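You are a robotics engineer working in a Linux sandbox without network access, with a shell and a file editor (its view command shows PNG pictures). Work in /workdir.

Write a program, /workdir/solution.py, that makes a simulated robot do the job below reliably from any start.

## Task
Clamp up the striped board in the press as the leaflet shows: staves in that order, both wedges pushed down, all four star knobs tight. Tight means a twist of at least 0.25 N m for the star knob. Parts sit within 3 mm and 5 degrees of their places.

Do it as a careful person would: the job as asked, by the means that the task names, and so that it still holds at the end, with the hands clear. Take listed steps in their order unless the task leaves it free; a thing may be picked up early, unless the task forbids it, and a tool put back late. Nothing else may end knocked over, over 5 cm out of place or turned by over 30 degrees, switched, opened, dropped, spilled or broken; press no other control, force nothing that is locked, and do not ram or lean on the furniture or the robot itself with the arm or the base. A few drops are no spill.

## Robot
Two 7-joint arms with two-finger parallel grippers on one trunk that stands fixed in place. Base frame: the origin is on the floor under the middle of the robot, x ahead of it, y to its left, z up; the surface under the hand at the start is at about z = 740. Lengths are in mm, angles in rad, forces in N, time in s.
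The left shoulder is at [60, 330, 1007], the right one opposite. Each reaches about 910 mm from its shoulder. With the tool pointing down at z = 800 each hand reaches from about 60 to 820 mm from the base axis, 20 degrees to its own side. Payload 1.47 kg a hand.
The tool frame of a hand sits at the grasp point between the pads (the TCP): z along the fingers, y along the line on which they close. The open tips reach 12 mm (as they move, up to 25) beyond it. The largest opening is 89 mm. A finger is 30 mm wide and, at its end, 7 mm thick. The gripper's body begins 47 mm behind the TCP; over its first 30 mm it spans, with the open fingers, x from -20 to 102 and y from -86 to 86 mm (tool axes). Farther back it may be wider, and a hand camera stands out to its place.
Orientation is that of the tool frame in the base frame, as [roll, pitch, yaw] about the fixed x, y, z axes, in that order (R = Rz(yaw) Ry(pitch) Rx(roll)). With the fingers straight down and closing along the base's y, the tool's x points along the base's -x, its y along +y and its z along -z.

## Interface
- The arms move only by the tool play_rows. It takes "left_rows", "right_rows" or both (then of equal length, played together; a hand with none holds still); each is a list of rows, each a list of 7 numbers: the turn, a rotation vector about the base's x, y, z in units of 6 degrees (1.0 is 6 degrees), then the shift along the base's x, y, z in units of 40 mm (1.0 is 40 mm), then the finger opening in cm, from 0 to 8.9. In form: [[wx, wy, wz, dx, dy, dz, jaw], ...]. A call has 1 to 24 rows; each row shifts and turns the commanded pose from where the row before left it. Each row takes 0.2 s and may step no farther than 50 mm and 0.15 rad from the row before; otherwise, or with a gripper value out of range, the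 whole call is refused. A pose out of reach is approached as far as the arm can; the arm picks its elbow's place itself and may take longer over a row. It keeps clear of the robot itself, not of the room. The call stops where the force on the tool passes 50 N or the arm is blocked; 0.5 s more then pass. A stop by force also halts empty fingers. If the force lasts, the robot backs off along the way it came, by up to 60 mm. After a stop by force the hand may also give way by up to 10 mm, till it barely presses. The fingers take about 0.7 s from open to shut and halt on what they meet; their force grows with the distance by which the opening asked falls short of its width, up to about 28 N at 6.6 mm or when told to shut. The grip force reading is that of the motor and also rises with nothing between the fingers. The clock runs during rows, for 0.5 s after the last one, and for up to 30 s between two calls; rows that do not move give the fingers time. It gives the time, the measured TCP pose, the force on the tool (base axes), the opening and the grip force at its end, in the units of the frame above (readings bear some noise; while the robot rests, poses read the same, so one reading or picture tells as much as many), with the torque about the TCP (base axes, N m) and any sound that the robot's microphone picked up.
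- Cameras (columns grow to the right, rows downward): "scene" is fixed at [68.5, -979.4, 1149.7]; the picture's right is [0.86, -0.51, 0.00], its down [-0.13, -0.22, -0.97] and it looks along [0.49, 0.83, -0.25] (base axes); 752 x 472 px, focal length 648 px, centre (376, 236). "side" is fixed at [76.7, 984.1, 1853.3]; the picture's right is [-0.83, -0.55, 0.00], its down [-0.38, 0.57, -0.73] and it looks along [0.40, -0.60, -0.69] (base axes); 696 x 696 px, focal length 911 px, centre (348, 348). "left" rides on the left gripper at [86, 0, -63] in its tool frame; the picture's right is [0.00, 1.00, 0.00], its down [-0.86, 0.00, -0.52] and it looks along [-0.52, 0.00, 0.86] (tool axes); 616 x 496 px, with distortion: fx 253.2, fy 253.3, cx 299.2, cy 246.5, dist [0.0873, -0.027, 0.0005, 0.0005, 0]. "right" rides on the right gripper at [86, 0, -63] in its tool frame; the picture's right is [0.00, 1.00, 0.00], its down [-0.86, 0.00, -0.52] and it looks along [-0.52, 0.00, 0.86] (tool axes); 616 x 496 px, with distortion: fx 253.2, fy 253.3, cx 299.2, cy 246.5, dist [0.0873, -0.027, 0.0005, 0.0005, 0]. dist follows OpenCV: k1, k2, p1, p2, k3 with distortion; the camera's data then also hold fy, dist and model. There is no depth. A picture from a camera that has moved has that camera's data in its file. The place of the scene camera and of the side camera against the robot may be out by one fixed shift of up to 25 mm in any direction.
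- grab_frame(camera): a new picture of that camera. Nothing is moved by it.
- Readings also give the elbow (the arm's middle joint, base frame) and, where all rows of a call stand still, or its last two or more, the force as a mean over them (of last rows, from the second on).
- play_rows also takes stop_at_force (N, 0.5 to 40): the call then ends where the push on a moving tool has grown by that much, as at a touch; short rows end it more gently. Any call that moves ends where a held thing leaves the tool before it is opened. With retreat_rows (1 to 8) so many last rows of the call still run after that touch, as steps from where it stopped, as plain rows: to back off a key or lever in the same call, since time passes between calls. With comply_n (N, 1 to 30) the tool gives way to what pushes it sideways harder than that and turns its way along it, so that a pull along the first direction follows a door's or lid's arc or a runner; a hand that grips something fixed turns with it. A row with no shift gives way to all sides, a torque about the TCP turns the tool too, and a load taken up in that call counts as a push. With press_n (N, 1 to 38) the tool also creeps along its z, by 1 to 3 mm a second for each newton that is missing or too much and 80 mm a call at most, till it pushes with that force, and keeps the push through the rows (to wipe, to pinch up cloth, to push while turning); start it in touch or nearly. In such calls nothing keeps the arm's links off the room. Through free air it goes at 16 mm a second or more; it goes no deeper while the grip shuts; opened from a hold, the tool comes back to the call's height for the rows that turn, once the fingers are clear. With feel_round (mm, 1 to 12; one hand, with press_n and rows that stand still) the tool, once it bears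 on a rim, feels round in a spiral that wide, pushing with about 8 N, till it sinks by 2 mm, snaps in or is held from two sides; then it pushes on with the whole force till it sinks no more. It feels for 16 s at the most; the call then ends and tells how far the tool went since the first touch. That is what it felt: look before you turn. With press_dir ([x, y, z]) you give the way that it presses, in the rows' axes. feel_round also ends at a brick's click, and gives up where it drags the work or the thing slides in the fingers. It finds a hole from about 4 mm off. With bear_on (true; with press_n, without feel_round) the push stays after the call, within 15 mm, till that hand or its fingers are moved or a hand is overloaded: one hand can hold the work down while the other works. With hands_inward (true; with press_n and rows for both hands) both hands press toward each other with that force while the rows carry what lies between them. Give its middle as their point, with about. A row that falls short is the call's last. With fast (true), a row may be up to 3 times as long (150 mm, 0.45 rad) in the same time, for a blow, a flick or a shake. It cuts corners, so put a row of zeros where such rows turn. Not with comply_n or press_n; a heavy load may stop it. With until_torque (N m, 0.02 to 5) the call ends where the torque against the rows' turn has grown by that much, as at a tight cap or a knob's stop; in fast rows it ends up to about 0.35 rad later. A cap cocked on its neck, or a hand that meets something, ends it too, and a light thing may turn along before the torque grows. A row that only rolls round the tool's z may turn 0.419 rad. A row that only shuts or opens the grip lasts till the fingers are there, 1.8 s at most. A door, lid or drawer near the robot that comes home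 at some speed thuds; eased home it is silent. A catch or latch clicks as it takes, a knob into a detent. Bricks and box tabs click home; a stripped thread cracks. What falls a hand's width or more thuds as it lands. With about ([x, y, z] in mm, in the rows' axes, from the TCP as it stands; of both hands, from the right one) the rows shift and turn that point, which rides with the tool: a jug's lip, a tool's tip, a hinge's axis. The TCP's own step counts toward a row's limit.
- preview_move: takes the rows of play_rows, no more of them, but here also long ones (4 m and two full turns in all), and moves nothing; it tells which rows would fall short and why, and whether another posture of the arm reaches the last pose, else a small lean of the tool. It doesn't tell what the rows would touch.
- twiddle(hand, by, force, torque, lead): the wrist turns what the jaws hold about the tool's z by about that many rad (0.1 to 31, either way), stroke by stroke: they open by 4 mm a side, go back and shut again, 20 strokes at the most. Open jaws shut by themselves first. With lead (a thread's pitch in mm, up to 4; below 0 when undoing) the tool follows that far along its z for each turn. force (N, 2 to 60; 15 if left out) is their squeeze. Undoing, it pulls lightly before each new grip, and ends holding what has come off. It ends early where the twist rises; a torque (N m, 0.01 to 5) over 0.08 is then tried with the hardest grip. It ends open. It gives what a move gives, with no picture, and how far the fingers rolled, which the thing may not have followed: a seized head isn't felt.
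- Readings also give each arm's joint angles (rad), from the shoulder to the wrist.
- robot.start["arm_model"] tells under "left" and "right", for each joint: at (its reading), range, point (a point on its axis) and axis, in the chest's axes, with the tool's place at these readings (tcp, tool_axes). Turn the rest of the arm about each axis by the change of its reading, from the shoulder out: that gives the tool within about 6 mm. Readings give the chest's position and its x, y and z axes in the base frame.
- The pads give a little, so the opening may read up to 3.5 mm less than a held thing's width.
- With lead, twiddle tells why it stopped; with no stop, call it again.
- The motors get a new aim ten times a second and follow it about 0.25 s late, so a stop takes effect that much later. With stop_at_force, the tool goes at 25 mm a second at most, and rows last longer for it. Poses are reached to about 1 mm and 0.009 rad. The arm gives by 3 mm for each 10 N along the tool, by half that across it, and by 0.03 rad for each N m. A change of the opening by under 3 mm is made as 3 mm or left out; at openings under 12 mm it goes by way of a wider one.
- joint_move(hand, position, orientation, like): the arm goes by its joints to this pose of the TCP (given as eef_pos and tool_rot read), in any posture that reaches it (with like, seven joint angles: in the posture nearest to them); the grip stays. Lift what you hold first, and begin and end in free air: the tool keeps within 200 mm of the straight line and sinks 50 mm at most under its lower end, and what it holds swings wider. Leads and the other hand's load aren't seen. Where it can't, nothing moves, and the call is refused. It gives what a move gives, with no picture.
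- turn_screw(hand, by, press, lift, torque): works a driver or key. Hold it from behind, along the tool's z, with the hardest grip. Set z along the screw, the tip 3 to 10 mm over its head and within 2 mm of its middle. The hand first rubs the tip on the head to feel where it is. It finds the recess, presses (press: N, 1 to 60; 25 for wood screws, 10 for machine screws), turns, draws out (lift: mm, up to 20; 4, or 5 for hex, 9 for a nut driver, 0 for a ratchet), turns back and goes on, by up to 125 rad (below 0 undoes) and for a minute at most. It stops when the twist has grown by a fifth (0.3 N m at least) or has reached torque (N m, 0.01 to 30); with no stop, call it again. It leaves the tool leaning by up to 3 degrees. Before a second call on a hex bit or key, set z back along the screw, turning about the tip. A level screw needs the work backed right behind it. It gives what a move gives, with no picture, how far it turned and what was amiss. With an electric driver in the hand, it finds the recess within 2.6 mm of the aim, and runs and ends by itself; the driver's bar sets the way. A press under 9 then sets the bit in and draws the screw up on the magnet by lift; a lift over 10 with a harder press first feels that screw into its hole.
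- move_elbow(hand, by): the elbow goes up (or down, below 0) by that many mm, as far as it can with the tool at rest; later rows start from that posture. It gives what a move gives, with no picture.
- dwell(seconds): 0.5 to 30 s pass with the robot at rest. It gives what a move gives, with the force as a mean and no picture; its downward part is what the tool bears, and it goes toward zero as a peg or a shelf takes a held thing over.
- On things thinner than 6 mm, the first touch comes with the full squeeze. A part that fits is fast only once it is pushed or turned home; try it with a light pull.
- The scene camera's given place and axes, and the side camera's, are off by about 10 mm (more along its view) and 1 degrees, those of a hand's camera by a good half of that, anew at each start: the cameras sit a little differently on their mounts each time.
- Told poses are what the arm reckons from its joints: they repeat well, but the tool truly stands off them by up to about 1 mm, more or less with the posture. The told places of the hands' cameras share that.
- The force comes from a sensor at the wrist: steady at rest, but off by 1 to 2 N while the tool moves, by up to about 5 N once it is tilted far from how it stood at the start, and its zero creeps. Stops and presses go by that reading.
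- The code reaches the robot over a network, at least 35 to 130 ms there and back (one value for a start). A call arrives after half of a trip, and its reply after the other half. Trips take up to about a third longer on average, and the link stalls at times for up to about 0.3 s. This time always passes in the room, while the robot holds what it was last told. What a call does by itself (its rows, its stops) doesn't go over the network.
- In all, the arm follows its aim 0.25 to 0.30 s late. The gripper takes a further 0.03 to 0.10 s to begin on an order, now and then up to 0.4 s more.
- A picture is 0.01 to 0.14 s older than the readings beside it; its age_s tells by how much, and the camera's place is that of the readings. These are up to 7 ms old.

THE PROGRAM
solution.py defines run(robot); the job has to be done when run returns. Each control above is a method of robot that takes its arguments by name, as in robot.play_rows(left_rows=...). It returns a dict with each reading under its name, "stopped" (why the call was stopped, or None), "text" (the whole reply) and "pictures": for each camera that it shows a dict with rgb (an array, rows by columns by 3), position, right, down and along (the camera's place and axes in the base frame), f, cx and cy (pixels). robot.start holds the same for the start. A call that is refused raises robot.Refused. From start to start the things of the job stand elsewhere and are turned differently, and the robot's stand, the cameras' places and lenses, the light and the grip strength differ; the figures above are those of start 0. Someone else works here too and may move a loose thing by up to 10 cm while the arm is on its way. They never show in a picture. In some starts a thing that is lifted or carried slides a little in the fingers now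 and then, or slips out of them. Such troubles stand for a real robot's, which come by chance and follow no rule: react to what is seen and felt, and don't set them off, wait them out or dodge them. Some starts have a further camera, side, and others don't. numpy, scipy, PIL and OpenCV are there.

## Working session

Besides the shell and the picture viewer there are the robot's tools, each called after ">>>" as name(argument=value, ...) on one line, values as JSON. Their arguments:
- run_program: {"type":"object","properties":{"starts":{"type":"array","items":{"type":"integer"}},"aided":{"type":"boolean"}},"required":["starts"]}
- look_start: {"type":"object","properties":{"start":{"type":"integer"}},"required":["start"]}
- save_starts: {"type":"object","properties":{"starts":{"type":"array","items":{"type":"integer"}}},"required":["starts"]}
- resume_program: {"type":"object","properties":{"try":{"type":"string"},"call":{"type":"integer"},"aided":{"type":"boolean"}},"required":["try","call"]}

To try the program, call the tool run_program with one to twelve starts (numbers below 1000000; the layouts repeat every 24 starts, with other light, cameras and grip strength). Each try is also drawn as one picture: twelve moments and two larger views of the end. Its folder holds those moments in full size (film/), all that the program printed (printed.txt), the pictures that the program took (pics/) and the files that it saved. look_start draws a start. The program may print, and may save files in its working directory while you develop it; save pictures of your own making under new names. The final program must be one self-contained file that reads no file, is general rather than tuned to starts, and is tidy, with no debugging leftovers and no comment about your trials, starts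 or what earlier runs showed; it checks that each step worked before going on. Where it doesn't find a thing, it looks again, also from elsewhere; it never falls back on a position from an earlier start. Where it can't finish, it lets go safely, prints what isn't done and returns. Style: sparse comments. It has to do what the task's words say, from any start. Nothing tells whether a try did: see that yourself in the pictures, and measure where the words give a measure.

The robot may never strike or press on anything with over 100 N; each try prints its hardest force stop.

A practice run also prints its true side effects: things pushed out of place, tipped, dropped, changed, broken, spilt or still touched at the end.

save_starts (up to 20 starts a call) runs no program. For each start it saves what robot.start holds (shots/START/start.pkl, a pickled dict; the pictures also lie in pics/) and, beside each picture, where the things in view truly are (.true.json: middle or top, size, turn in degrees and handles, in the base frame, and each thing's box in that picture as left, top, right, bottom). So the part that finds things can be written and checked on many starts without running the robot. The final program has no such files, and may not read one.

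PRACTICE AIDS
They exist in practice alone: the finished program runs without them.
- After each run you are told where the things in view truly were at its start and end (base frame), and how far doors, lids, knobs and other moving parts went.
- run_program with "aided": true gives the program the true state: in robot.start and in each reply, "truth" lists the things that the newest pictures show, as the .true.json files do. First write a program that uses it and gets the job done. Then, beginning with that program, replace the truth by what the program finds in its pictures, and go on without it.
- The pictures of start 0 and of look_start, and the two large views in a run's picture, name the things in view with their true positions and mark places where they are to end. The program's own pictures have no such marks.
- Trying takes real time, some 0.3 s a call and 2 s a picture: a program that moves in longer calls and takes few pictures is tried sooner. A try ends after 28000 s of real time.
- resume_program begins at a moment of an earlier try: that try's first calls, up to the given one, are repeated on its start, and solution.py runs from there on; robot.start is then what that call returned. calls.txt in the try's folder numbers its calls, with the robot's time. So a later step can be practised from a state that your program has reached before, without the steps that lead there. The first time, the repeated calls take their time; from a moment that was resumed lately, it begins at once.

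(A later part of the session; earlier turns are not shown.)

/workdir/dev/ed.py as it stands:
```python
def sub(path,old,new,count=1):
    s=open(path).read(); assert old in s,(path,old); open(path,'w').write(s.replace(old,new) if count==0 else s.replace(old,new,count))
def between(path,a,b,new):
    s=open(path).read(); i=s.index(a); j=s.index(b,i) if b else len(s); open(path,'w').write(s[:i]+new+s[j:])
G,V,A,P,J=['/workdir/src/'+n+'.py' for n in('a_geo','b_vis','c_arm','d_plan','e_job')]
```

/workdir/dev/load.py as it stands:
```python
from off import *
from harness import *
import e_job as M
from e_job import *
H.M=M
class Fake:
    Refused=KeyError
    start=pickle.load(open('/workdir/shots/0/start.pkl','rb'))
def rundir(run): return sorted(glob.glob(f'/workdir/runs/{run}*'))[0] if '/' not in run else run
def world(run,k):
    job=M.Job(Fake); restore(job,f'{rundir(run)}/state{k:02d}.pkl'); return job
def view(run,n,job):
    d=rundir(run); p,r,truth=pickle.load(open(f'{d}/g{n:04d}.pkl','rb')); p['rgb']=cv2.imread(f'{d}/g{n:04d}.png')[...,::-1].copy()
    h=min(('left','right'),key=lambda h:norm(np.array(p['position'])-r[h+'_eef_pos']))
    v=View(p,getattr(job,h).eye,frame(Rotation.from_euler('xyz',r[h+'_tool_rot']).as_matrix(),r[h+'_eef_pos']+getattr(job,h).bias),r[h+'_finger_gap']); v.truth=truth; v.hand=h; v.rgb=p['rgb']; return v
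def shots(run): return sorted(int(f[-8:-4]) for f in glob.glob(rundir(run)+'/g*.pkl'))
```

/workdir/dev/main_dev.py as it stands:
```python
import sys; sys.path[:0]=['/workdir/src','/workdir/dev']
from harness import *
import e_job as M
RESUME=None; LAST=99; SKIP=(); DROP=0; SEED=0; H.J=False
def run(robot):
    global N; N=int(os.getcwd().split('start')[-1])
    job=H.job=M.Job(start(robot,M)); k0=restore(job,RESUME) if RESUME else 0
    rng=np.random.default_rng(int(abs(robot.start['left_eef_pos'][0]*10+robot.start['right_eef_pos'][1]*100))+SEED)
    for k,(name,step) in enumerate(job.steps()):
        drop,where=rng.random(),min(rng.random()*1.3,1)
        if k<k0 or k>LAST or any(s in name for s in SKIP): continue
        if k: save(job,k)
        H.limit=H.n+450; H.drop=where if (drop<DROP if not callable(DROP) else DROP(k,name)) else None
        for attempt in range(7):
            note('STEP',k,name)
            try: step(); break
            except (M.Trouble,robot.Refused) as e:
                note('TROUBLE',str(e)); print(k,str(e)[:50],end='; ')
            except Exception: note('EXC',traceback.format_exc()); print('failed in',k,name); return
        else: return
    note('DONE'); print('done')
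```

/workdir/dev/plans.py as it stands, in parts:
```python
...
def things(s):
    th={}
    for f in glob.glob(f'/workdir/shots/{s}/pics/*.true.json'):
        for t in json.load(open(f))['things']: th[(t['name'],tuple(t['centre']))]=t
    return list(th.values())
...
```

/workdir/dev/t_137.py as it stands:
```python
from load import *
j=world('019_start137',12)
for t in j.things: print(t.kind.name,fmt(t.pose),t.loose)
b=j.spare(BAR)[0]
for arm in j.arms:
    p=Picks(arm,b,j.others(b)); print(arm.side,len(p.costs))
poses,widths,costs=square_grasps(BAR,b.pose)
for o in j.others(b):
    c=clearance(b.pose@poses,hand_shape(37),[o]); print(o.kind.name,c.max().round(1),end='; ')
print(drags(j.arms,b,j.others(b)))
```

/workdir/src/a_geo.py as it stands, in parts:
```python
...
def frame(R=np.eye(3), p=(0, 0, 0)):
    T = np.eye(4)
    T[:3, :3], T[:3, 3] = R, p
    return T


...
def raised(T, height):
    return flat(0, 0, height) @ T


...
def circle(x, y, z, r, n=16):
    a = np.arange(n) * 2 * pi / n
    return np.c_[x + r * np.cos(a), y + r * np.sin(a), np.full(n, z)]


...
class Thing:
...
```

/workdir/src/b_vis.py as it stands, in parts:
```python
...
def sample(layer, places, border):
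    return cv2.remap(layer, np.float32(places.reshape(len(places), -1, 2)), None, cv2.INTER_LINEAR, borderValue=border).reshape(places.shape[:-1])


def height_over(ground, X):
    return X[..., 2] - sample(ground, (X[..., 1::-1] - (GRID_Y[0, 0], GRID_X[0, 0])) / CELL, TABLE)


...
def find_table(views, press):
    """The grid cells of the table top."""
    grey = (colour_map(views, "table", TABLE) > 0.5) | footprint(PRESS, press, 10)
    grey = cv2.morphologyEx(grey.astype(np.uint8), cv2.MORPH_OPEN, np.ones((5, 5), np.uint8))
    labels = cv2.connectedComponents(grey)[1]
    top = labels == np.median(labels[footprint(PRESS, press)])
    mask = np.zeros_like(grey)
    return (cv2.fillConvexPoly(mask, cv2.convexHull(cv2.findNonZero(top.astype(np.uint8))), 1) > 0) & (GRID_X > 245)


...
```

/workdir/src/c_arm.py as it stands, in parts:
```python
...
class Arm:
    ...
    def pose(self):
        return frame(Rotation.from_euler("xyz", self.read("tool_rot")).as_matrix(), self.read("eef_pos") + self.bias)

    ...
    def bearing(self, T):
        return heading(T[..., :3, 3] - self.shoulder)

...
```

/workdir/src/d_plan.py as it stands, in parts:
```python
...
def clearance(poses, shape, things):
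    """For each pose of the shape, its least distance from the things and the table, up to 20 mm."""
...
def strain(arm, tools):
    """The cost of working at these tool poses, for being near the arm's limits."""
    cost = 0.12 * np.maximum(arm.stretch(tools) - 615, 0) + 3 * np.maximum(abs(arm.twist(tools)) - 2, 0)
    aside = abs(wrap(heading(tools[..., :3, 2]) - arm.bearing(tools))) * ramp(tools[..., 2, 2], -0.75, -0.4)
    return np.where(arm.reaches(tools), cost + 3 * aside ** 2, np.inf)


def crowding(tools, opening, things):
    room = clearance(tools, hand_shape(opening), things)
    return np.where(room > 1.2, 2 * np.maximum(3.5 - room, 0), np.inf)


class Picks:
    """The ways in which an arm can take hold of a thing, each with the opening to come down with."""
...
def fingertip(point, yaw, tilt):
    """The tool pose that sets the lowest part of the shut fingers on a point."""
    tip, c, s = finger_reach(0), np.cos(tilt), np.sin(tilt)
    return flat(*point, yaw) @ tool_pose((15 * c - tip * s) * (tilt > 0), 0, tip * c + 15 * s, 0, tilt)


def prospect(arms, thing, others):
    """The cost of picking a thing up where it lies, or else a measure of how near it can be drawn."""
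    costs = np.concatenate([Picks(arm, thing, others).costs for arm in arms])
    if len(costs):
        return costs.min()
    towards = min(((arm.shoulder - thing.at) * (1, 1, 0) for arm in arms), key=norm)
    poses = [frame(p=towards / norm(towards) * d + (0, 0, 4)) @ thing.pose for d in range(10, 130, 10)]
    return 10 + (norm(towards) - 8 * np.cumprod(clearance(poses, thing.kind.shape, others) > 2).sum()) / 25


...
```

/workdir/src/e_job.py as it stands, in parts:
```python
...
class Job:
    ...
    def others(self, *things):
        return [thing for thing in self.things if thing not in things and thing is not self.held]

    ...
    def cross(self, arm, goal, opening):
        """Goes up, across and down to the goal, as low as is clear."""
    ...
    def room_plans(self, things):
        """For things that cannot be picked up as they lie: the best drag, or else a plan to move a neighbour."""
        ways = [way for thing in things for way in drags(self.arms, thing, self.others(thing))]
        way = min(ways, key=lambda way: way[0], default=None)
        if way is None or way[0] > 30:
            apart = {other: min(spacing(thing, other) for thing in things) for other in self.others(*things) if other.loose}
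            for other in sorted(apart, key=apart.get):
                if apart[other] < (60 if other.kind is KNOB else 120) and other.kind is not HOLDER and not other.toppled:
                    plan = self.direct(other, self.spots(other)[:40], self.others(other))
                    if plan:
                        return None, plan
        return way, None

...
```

```bash
cd /workdir; cp -r src tmp/src_bak4; cat > dev/e13.py <<'E'
from ed import *
between(P,'def prospect(','',
'''def slides(thing, others, table):
    """For each direction, the shifts in steps of 10 mm by which a thing can slide freely over the table."""
    shifts = circle(0, 0, 0, 1, 16)[:, None] * np.arange(10, 200, 10)[:, None]
    room = clearance([frame(p=shift) @ raised(thing.pose, 4) for shift in np.r_[[[0, 0, 0]], shifts.reshape(-1, 3)]], thing.kind.shape, others)
    inland = cv2.distanceTransform(table.astype(np.uint8), cv2.DIST_L2, 5) * CELL
    free = (room[1:].reshape(16, -1) > min(room[0] - 0.5, 3)) & (on_grid(inland, thing.at + shifts, 0) > 90)
    return [line[np.cumprod(ok) > 0] for line, ok in zip(shifts, free) if ok[0]]


def prospect(arms, thing, others, table=None):
    """The cost of picking a thing up where it lies or, given the table, after sliding it once more."""
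    def away(shift):
        return min(norm((thing.at + shift - arm.shoulder)[:2]) for arm in arms)

    costs = np.concatenate([Picks(arm, thing, others).costs for arm in arms])
    if len(costs):
        return costs.min()
    if table is None:
        return 10 + away(0) / 25
    shift = min((line[:14][-1] for line in slides(thing, others, table)), key=away, default=np.zeros(3))
    return 9 + prospect(arms, Thing(thing.kind, frame(p=shift) @ thing.pose), others)


def drags(arms, thing, others, table):
    """Ways to drag a thing with the fingertips on its top: (cost, arm, thing, tool pose, shift)."""
    kind, axis, starts, ways = thing.kind, thing.pose[:3, 0], [], []
    top = thing.at + (0, 0, (kind.corners * (not kind.long, 1, 1) @ thing.pose[2, :3]).max())
    for arm in arms:
        choices = list(product((0, -45, 45, -90, 90) if kind.long else (0,), rad(np.arange(-90, 91, 30)), TILTS[::2]))
        tools = np.array([fingertip(top + offset * axis, arm.bearing(thing.pose) + yaw, tilt) for offset, yaw, tilt in choices])
        offsets, _, tilts = abs(np.array(choices)).T
        costs = 3 * tilts + offsets / 60 + strain(arm, tools) + crowding(tools, 0, others)
        best = np.argsort(costs)[:min(np.isfinite(costs).sum(), 40)]
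        starts += [(arm, tools[best], offsets[best], costs[best])] * (len(best) > 0)
    for line in slides(thing, others, table) if starts else ():
        for shift in (line[n - 1] for n in (3, 5, 9, 14, 19) if n <= len(line)):
            moves, options = [frame(p=shift * share) for share in (0.33, 0.67, 1)], []
            for arm, tools, offsets, costs in starts:
                costs = costs + offsets * norm(np.cross(shift / norm(shift), axis)) / 25
                costs = costs + np.max([strain(arm, move @ tools) + crowding(move @ tools, 0, others) for move in moves], 0)
                options.append((costs.min(), arm, tools[costs.argmin()]))
            cost, arm, tool = min(options, key=lambda option: option[0])
            if np.isfinite(cost):
                cost += prospect(arms, Thing(kind, moves[-1] @ thing.pose), others, table) + norm(shift) / 50
                ways.append((cost, arm, thing, tool, shift))
    return ways
''')
sub(V,'''def height_over(ground, X):
    return X[..., 2] - sample(ground, (X[..., 1::-1] - (GRID_Y[0, 0], GRID_X[0, 0])) / CELL, TABLE)
''','''def on_grid(layer, X, border):
    return sample(layer, (X[..., 1::-1] - (GRID_Y[0, 0], GRID_X[0, 0])) / CELL, border)


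def height_over(ground, X):
    return X[..., 2] - on_grid(ground, X, TABLE)
''')
sub(J,'drags(self.arms, thing, self.others(thing))','drags(self.arms, thing, self.others(thing), self.table)')
E
cd dev; python e13.py; sed -i 's/<620)/<650)\&(GRID_X<1070)/' t_plan.py; sed -i 's/print(drags(j.arms,b,j.others(b)))/print([(round(w[0],1),fmt(w[3]),w[4]) for w in sorted(drags(j.arms,b,j.others(b),j.table),key=lambda w:w[0])[:4]])/' t_137.py; (timeout 500 python t_plan.py 13 15 2>&1 | head -50) & timeout 200 python t_137.py | tail -8; wait
```

```text
knob <773.6 -344.2 771.0 | 0.0 0.0 17.3> True
knob <705.4 -327.1 771.0 | 0.0 0.0 16.5> True
knob <722.6 -259.1 771.0 | 0.0 0.0 16.1> True
knob <790.6 -276.2 771.0 | 0.0 0.0 18.0> True
walnut <657.1 49.4 769.0 | 0.0 0.0 90.0> False
left 0
right 0
press 2.5; leaflet 14.6; holder 14.6; walnut 14.6; walnut 14.6; ash 14.6; ash 14.6; padauk 14.6; padauk 14.6; bar 12.1; wedge 14.6; wedge 14.6; knob 14.6; knob 14.6; knob 14.6; knob 14.6; walnut 14.6; [(np.float64(2.2), '<709.9 -109.2 786.5 y-71.2 t0.0>', array([-35.4, -35.4,   0. ])), (np.float64(2.2), '<709.9 -109.2 786.5 y-71.2 t0.0>', array([-19.1, -46.2,   0. ])), (np.float64(2.4), '<709.9 -109.2 786.5 y-71.2 t0.0>', array([-11.5, -27.7,   0. ])), (np.float64(2.7), '<709.9 -109.2 786.5 y-71.2 t0.0>', array([ -0., -50.,   0.]))]
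L 13 18
   DRAG ash 4.3 [821. 435.] <824.2 435.4 790.5 y7.9 t25.0> [-83.1  34.4] 14.9s
   DRAG bar 14.8 [ 850. -305.] <848.2 -305.1 790.7 y1.8 t35.0> [  -0. -140.] 9.9s
   DRAG bar 5.8 [ 850. -445.] <848.3 -444.7 790.7 y-8.3 t35.0> [-129.3  -53.6] 12.8s
   arcs ['r 270 t0', 'r 110 t12', 'r 270 t0', 'l 270 t0']
L 15 18
   MOVE ash [752. 380. 751.] 9.4s
   DRAG padauk 4.3 [814. 381.] <817.2 381.2 790.5 y3.9 t25.0> [-83.1  34.4] 13.1s
   LIFT [ 841. -369.] -115.0 33.49726748528319
   wedge right False 14.6 <839.5 -370.5 786.5 y45.0 t40.0> 54.0 <430.0 60.0 76 0.2s
   arcs ['r 270 t0', 'r 100 t20', 'l 270 t0', 'l 270 t0']
```

```bash
cd /workdir/dev; cat > e14.py <<'E'
from ed import *
sub(P,'''    room = clearance([frame(p=shift) @ raised(thing.pose, 4) for shift in np.r_[[[0, 0, 0]], shifts.reshape(-1, 3)]], thing.kind.shape, others)
    inland = cv2.distanceTransform(table.astype(np.uint8), cv2.DIST_L2, 5) * CELL
    free = (room[1:].reshape(16, -1) > min(room[0] - 0.5, 3)) & (on_grid(inland, thing.at + shifts, 0) > 90)
    return [line[np.cumprod(ok) > 0] for line, ok in zip(shifts, free) if ok[0]]
''','''    room = clearance([raised(frame(p=shift) @ thing.pose, 4) for shift in shifts.reshape(-1, 3)], thing.kind.shape, others).reshape(16, -1)
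    inland = on_grid(cv2.distanceTransform(table.astype(np.uint8), cv2.DIST_L2, 5), thing.at + shifts, 0) * CELL
    free = (room > min(room[0, 0] - 0.5, 3)) & (inland >= min(inland[0, 0], 90))
    return [line[np.cumprod(ok) > 0] for line, ok in zip(shifts, free) if ok[1]]
''')
sub(P,'np.arange(10, 200, 10)[:, None]','np.arange(0, 200, 10)[:, None]')
sub(P,'line[:14][-1]','line[:15][-1]')
sub(P,'(line[n - 1] for n in (3, 5, 9, 14, 19) if n <= len(line))','(line[n] for n in (3, 5, 9, 14, 19) if n < len(line))')
E
python e14.py; cat t_glare.py; cat t_det.py | head -40
```

```text
from load import *
def survey(r,level):
    j=world(r,1); ns=shots(r); n1=[int(l.split()[0]) for l in open(rundir(r)+'/log.txt') if 'STEP 1 ' in l][0]; V=[view(r,n,j) for n in ns if n<=n1][-10-(r[-3:]=='136'):]
    truth={tuple(t['centre']):t['name'] for v in V for t in v.truth}; out=[]
    for h in('left','right'):
        own=[v for v in V if v.hand==h]; e=own[0].eye; gain=level/(np.exp(e.grey[2])-6) if level else 1; e.grey=None
        for v in own: v.image=cv2.GaussianBlur(np.clip(v.rgb*np.float32(gain),0,255).round(),(0,0),.7); v.refresh()
        p=find_press(own[:3]); out.append(h[0]+('-' if p is None else '%.0f'%norm(p[:2,3]-j.press.at[:2])))
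    j.table=find_table(V,j.press.pose); L=find_leaflet(V,j.press.pose); old=[t for t in j.things if t.kind is LEAFLET]
    out.append('L-' if L is None else 'L%.0f'%norm(L[:3,3]-old[0].at) if old else 'L?'); out.append('T%.2f'%(j.table.sum()*CELL**2/1e6))
    j.things=[t for t in j.things if not t.loose]; j.find_missing(V)
    bad=[t.kind.name for t in j.things if t.loose and min([norm(t.at-c) for c,n in truth.items() if t.kind.name in n],default=99)>8]
    return ' '.join(out+['miss:'+k.name for k in (HOLDER,*STOCK) for _ in range(j.missing(k))]+['BAD:'+b for b in bad])
for r in sys.argv[2:]:
    print(r,*['| %s: %s'%(l,survey(r,l)) for l in map(int,sys.argv[1].split(','))],flush=True)
from load import *
def truth_things(V):
    th={}
    for v in V:
        for t in v.truth: th[t['name'],tuple(t['centre'])]=t
    return th
for r in sys.argv[1:]:
    j=world(r,1); V=[view(r,n,j) for n in shots(r)[:10]]; j.things=[t for t in j.things if not t.loose]; t0=time.time()
    got=[]; builtins.note=lambda tag,*a: got.append(a)
    j.find_missing(V); T=truth_things(V); print(r,len(j.things),'%.1fs'%(time.time()-t0))
    print('  ',' '.join('%s%.2f/%.2f/%.0f'%(n[:2],m,c,min([norm(np.array(k[1])-p[:3,3]) for k in T if n in k[0]],default=-1)) for n,m,p,c in got))
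```

```bash
cd /workdir/dev; grep -n -e STEP -e TROUBLE -e found ../runs/019_start136/log.txt | head -24 | cut -c1-140; timeout 300 python t_glare.py 0 019_start136 019_start135
```

```text
1:   0    0.0 STEP 0 find the press and the parts
52:  37   59.8 TROUBLE the press was not found
53:  37   59.8 STEP 0 find the press and the parts
106:  74  120.2 found holder 0.66 <696.6 -323.4 750.0 | 0.0 0.0 0.0> 0.18
107:  74  120.2 found walnut 0.89 <706.5 350.4 751.0 | 0.0 0.0 90.0> 0.86
108:  74  120.2 found walnut 0.87 <659.9 356.6 751.0 | 0.0 0.0 92.7> 0.85
109:  74  120.2 found ash 0.84 <780.6 283.7 751.0 | 0.0 0.0 105.3> 0.62
110:  74  120.2 found ash 0.83 <605.0 349.6 751.0 | 0.0 0.0 90.0> 0.68
111:  74  120.2 found padauk 0.88 <426.5 338.5 751.0 | 0.0 0.0 77.6> 0.77
112:  74  120.2 found padauk 0.83 <526.0 313.4 751.0 | 0.0 0.0 77.9> 0.78
113:  74  120.2 found bar 0.96 <431.8 -46.0 751.0 | 0.0 0.0 66.1> 0.91
114:  74  120.2 found bar 0.89 <629.5 -189.1 751.0 | 0.0 0.0 166.1> 0.95
115:  74  120.2 found wedge 0.82 <511.2 -296.5 765.0 | 0.0 0.0 43.3> 0.67
116:  74  120.2 found wedge 0.80 <812.5 -167.7 765.0 | 0.0 0.0 -102.6> 0.80
117:  74  120.2 found knob 0.80 <778.9 -358.4 771.0 | 0.0 0.0 30.9> 0.49
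118:  74  120.2 found knob 0.78 <778.8 -288.3 771.0 | 0.0 0.0 29.1> 0.50
119:  74  120.2 found knob 0.78 <708.7 -288.4 771.0 | 0.0 0.0 30.9> 0.52
120:  74  120.2 found knob 0.78 <708.6 -358.4 771.0 | 0.0 0.0 31.0> 0.51
121:  74  120.2 STEP 1 lay stave 1 (walnut)
175: 106  174.4 STEP 2 lay stave 2 (ash)
226: 135  216.7 STEP 3 lay stave 3 (padauk)
236: 139  222.5 found walnut 0.54 <507.5 678.5 751.0 | 0.0 0.0 -0.6> 0.29
276: 164  256.9 STEP 4 lay stave 4 (walnut)
325: 194  296.6 STEP 5 lay stave 5 (padauk)
019_start136 | 0: l0 r1 L1 T1.08 miss:walnut
019_start135 | 0: l0 r1 L0 T1.08
```

```bash
cd /workdir/dev; grep -e STEP -e TROUBLE -e found -e ' plan ' -e located ../runs/019_start136/log.txt | sed -n 24,40p | cut -c1-140; python -c "
import plans
print([(t['name'],t['centre'],t['yaw']) for t in plans.things(16) if 'wal' in t['name']])"; cat show.py | head -30
```

```text
 135  216.7 plan left padauk True 1.90 <524.9 313.5 751.0 | 0.0 0.0 78.0> <519.9 290.0 768.9 y-102.0 t0.0> 38.00 <663.4 49.7 769.0 | 0.0 0.0
 139  222.5 found walnut 0.54 <507.5 678.5 751.0 | 0.0 0.0 -0.6> 0.29
 164  256.9 STEP 4 lay stave 4 (walnut)
 164  256.9 plan left walnut True 1.90 <706.6 349.3 751.0 | 0.0 0.0 90.0> <706.6 325.3 769.0 y-90.0 t0.0> 40.00 <646.4 49.7 769.0 | 0.0 0.0 
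 194  296.6 STEP 5 lay stave 5 (padauk)
 194  296.6 plan left padauk True 1.90 <425.6 337.7 751.0 | 0.0 0.0 77.7> <430.7 361.2 768.9 y77.7 t0.0> 38.00 <629.4 49.7 769.0 | 0.0 0.0 9
 224  339.6 STEP 6 lay stave 6 (ash)
 224  339.6 plan left ash True 4.90 <780.4 283.5 751.0 | 0.0 0.0 105.4> <778.6 289.8 773.1 y-74.6 t30.0> 52.00 <606.4 49.7 769.0 | 0.0 0.0 9
 252  378.8 STEP 7 lay stave 7 (walnut)
 252  378.8 plan left walnut True 8.22 <507.5 678.5 751.0 | 0.0 0.0 -0.6> <505.3 678.5 781.2 y-0.6 t20.0> 40.00 <582.4 49.7 769.0 | 0.0 0.0 
 265  396.1 located walnut 0.36 <537.5 729.6 757.8 | 60.5 8.4 175.7>
 295  447.1 located walnut 0.93 <617.9 -484.9 750.7 y-174.9 t0.0>
 295  447.1 plan right walnut True 8.22 <617.9 -484.9 750.7 y-174.9 t0.0> <615.6 -485.1 780.9 y5.1 t20.0> 40.00 <582.4 49.7 769.0 | 0.0 0.0 
 327  490.1 STEP 8 set a wedge
 327  490.1 plan right wedge True 0.00 <511.2 -296.5 765.0 | 0.0 0.0 43.3> <511.2 -296.5 793.0 y43.3 t0.0> 46.00 <568.4 7.6 783.0 | 0.0 0.0 
 353  524.9 STEP 9 set a wedge
 353  524.9 plan right wedge False 14.66 <812.5 -167.7 765.0 | 0.0 0.0 -102.6> <811.9 -167.7 786.0 y-2.6 t20.0> 56.00 <370.0 30.0 765.0 | 0.
[('walnut stave', [706.0, 350.0, 751.0], -90.0), ('walnut stave', [660.0, 356.0, 751.0], 93.0), ('walnut stave', [618.0, -485.0, 751.0], 5.0)]
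"""show.py run n1 n2 ... [crop x y z size] : montage of raw pictures, cropped round a point"""
from load import *
run=sys.argv[1]; a=sys.argv[2:]; j=world(run,1); P=None
if 'at' in a: i=a.index('at'); P=np.array(list(map(float,a[i+1:i+4]))); S=int(a[i+4]) if len(a)>i+4 else 80; a=a[:i]
out=[]
for n in map(int,a):
    v=view(run,n,j); im=v.rgb[...,::-1]
    if P is not None:
        u,w=v.pixels(apply(inv(v.pose),P)); im=cv2.resize(cv2.getRectSubPix(np.ascontiguousarray(im),(2*S,2*S),(float(u),float(w))),(400,400),interpolation=cv2.INTER_CUBIC)
    im=im.copy(); cv2.putText(im,str(n),(5,20),0,.6,(0,0,255),2); out.append(im)
k=4 if P is not None else 3; k=min(k,len(out)); out+=[out[0]*0]*(-len(out)%k)
cv2.imwrite('/workdir/tmp/a.png',np.vstack([np.hstack(out[i:i+k]) for i in range(0,len(out),k)]))
```

```bash
cd /workdir/dev; cat > e15.py <<'E'
from ed import *
sub(V,'''    mask = np.zeros_like(grey)
    return (cv2.fillConvexPoly(mask, cv2.convexHull(cv2.findNonZero(top.astype(np.uint8))), 1) > 0) & (GRID_X > 245)
''','''    top = cv2.fillConvexPoly(np.zeros_like(grey), cv2.convexHull(cv2.findNonZero(top.astype(np.uint8))), 1)
    return (cv2.erode(top, np.ones((17, 17), np.uint8)) > 0) & (GRID_X > 245)
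''')
sub(V,'"""The grid cells of the table top."""','"""The grid cells of the table top, less its rim."""')
E
python e15.py; cat t_loc.py; (timeout 550 python t_loc.py wedge 019 016 2>&1 | cut -c1-150 | head -30) > /tmp/o1 & (timeout 550 python t_loc.py bar 019 016 2>&1 | cut -c1-150| head -30) > /tmp/o2; wait; cat /tmp/o1 /tmp/o2
```

```text
"""t_loc.py kind runs... : locate against the truth on saved drops; montage in tmp/a.png"""
from load import *
K={k.name:k for k in STOCK}
def cases(run,name):
    k=0; near=None
    for l in open(rundir(run)+'/log.txt'):
        w=l.split()
        if len(w)>3 and w[2]=='STEP': k=int(w[3])
        if len(w)>3 and w[2]=='dropped': near=np.array([float(w[4][1:]),float(w[5]),float(w[6])])
        if len(w)>3 and w[2]=='located' and w[3] in name and near is not None: yield k,int(w[0]),K[w[3]],near; near=None
ims=[]; seen=set() #.note=lambda t,*a: print('     ','%.2f'%a[0],a[1][:3,3],'tilt %.0f'%np.degrees(np.arccos(a[1][2,2])),end=' -> ') if t=='outlines' and a else 0
for run in [os.path.basename(d) for a in sys.argv[2:] for d in sorted(glob.glob(f'/workdir/runs/{a}*'))]:
  for k,n0,kind,near in cases(run,sys.argv[1]):
    job=world(run,k); V=[view(run,n,job) for n in [n for n in shots(run) if n<=n0][-3:]]
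    truth={tuple(t['centre']):t for v in V for t in v.truth if kind.name in t['name']}
    others=[t for t in job.things if t.kind is not kind or not t.loose or not showing(V,t.at) or any(norm(t.at-c)<4 for c in truth)]
    free=[c for c in truth if not any(t.kind is kind and norm((t.at-c)[:2])<5 for t in others)]
    if not free: print(run,n0,'not in view'); continue
    c=min(free,key=lambda c:norm(near-c))
    if (run,c) in seen: continue
    seen.add((run,c)); t0=time.time(); m,p=locate(kind,V,others,near,200)
    print(len(ims),run[4:],n0,'%.2f'%m,'none' if p is None else 'err %.1f tilt %.0f'%(norm(p[:3,3]-c),np.degrees(np.arccos(p[2,2].clip(-1,1)))),'| true',np.array(c),truth[c].get('tilt'),'%.1fs'%(time.time()-t0),flush=True)
    v=(showing(V,np.array(c)) or V)[0]; im=draw(v,[Thing(kind,p)] if p is not None else [],3); u,w=(v.pixels(apply(inv(v.pose),np.array(c)))*3).clip(0,1480)
    im=cv2.getRectSubPix(im,(220,220),(float(u),float(w))); cv2.putText(im,str(len(ims)),(3,15),0,.5,(0,0,255),2); ims.append(im)
ims+=[ims[0]*0]*(-len(ims)%7); cv2.imwrite('../tmp/a.png',np.vstack([np.hstack(ims[i:i+7]) for i in range(0,len(ims),7)]))
0 start121 302 0.97 err 0.8 tilt 0 | true [429.  60. 765.] 0 3.4s
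1 start123 296 0.75 err 5.5 tilt 86 | true [ 917. -186.  752.] 90 3.2s
2 start129 307 0.91 err 1.2 tilt 78 | true [473.  34. 751.] 79 3.2s
3 start129 456 0.94 err 1.8 tilt 96 | true [560.  91. 789.] 97 3.6s
4 start129 479 0.97 err 1.8 tilt 90 | true [419.   3. 756.] 90 3.3s
019_start132 308 not in view
5 start132 357 0.88 err 1.2 tilt 90 | true [470. -11. 752.] 90 2.4s
6 start132 414 0.77 err 6.4 tilt 90 | true [430.   2. 752.] 90 2.5s
019_start135 387 not in view
7 start135 441 0.77 err 2.2 tilt 78 | true [708. -99. 752.] 90 2.6s
8 start135 469 0.79 err 1.9 tilt 90 | true [429.  59. 752.] 90 2.5s
9 start136 384 0.96 err 1.2 tilt 0 | true [370.  29. 765.] 0 2.5s
10 start138 273 0.82 err 1.0 tilt 52 | true [ 677. -270.  784.] 50 2.7s
11 start138 347 0.91 err 0.8 tilt 89 | true [447. 142. 752.] 90 2.7s
0 start121 372 0.97 err 1.4 tilt 0 | true [ 696. -120.  751.] 0 2.8s
1 start121 418 0.92 err 0.9 tilt 0 | true [665.  62. 791.] 0 3.0s
019_start130 394 not in view
2 start130 415 0.97 err 1.4 tilt 0 | true [ 656. -211.  751.] 180 3.0s
3 start133 362 0.98 err 0.7 tilt 180 | true [ 655. -118.  751.] 0 2.7s
4 start133 417 0.97 err 1.0 tilt 36 | true [ 700. -306.  783.] 37 2.5s
5 start136 480 0.95 err 1.1 tilt 0 | true [646. 145. 791.] 0 3.1s
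```

```bash
cd /workdir; cp dev/main_dev.py solution.py
```

```text
(no output)
```

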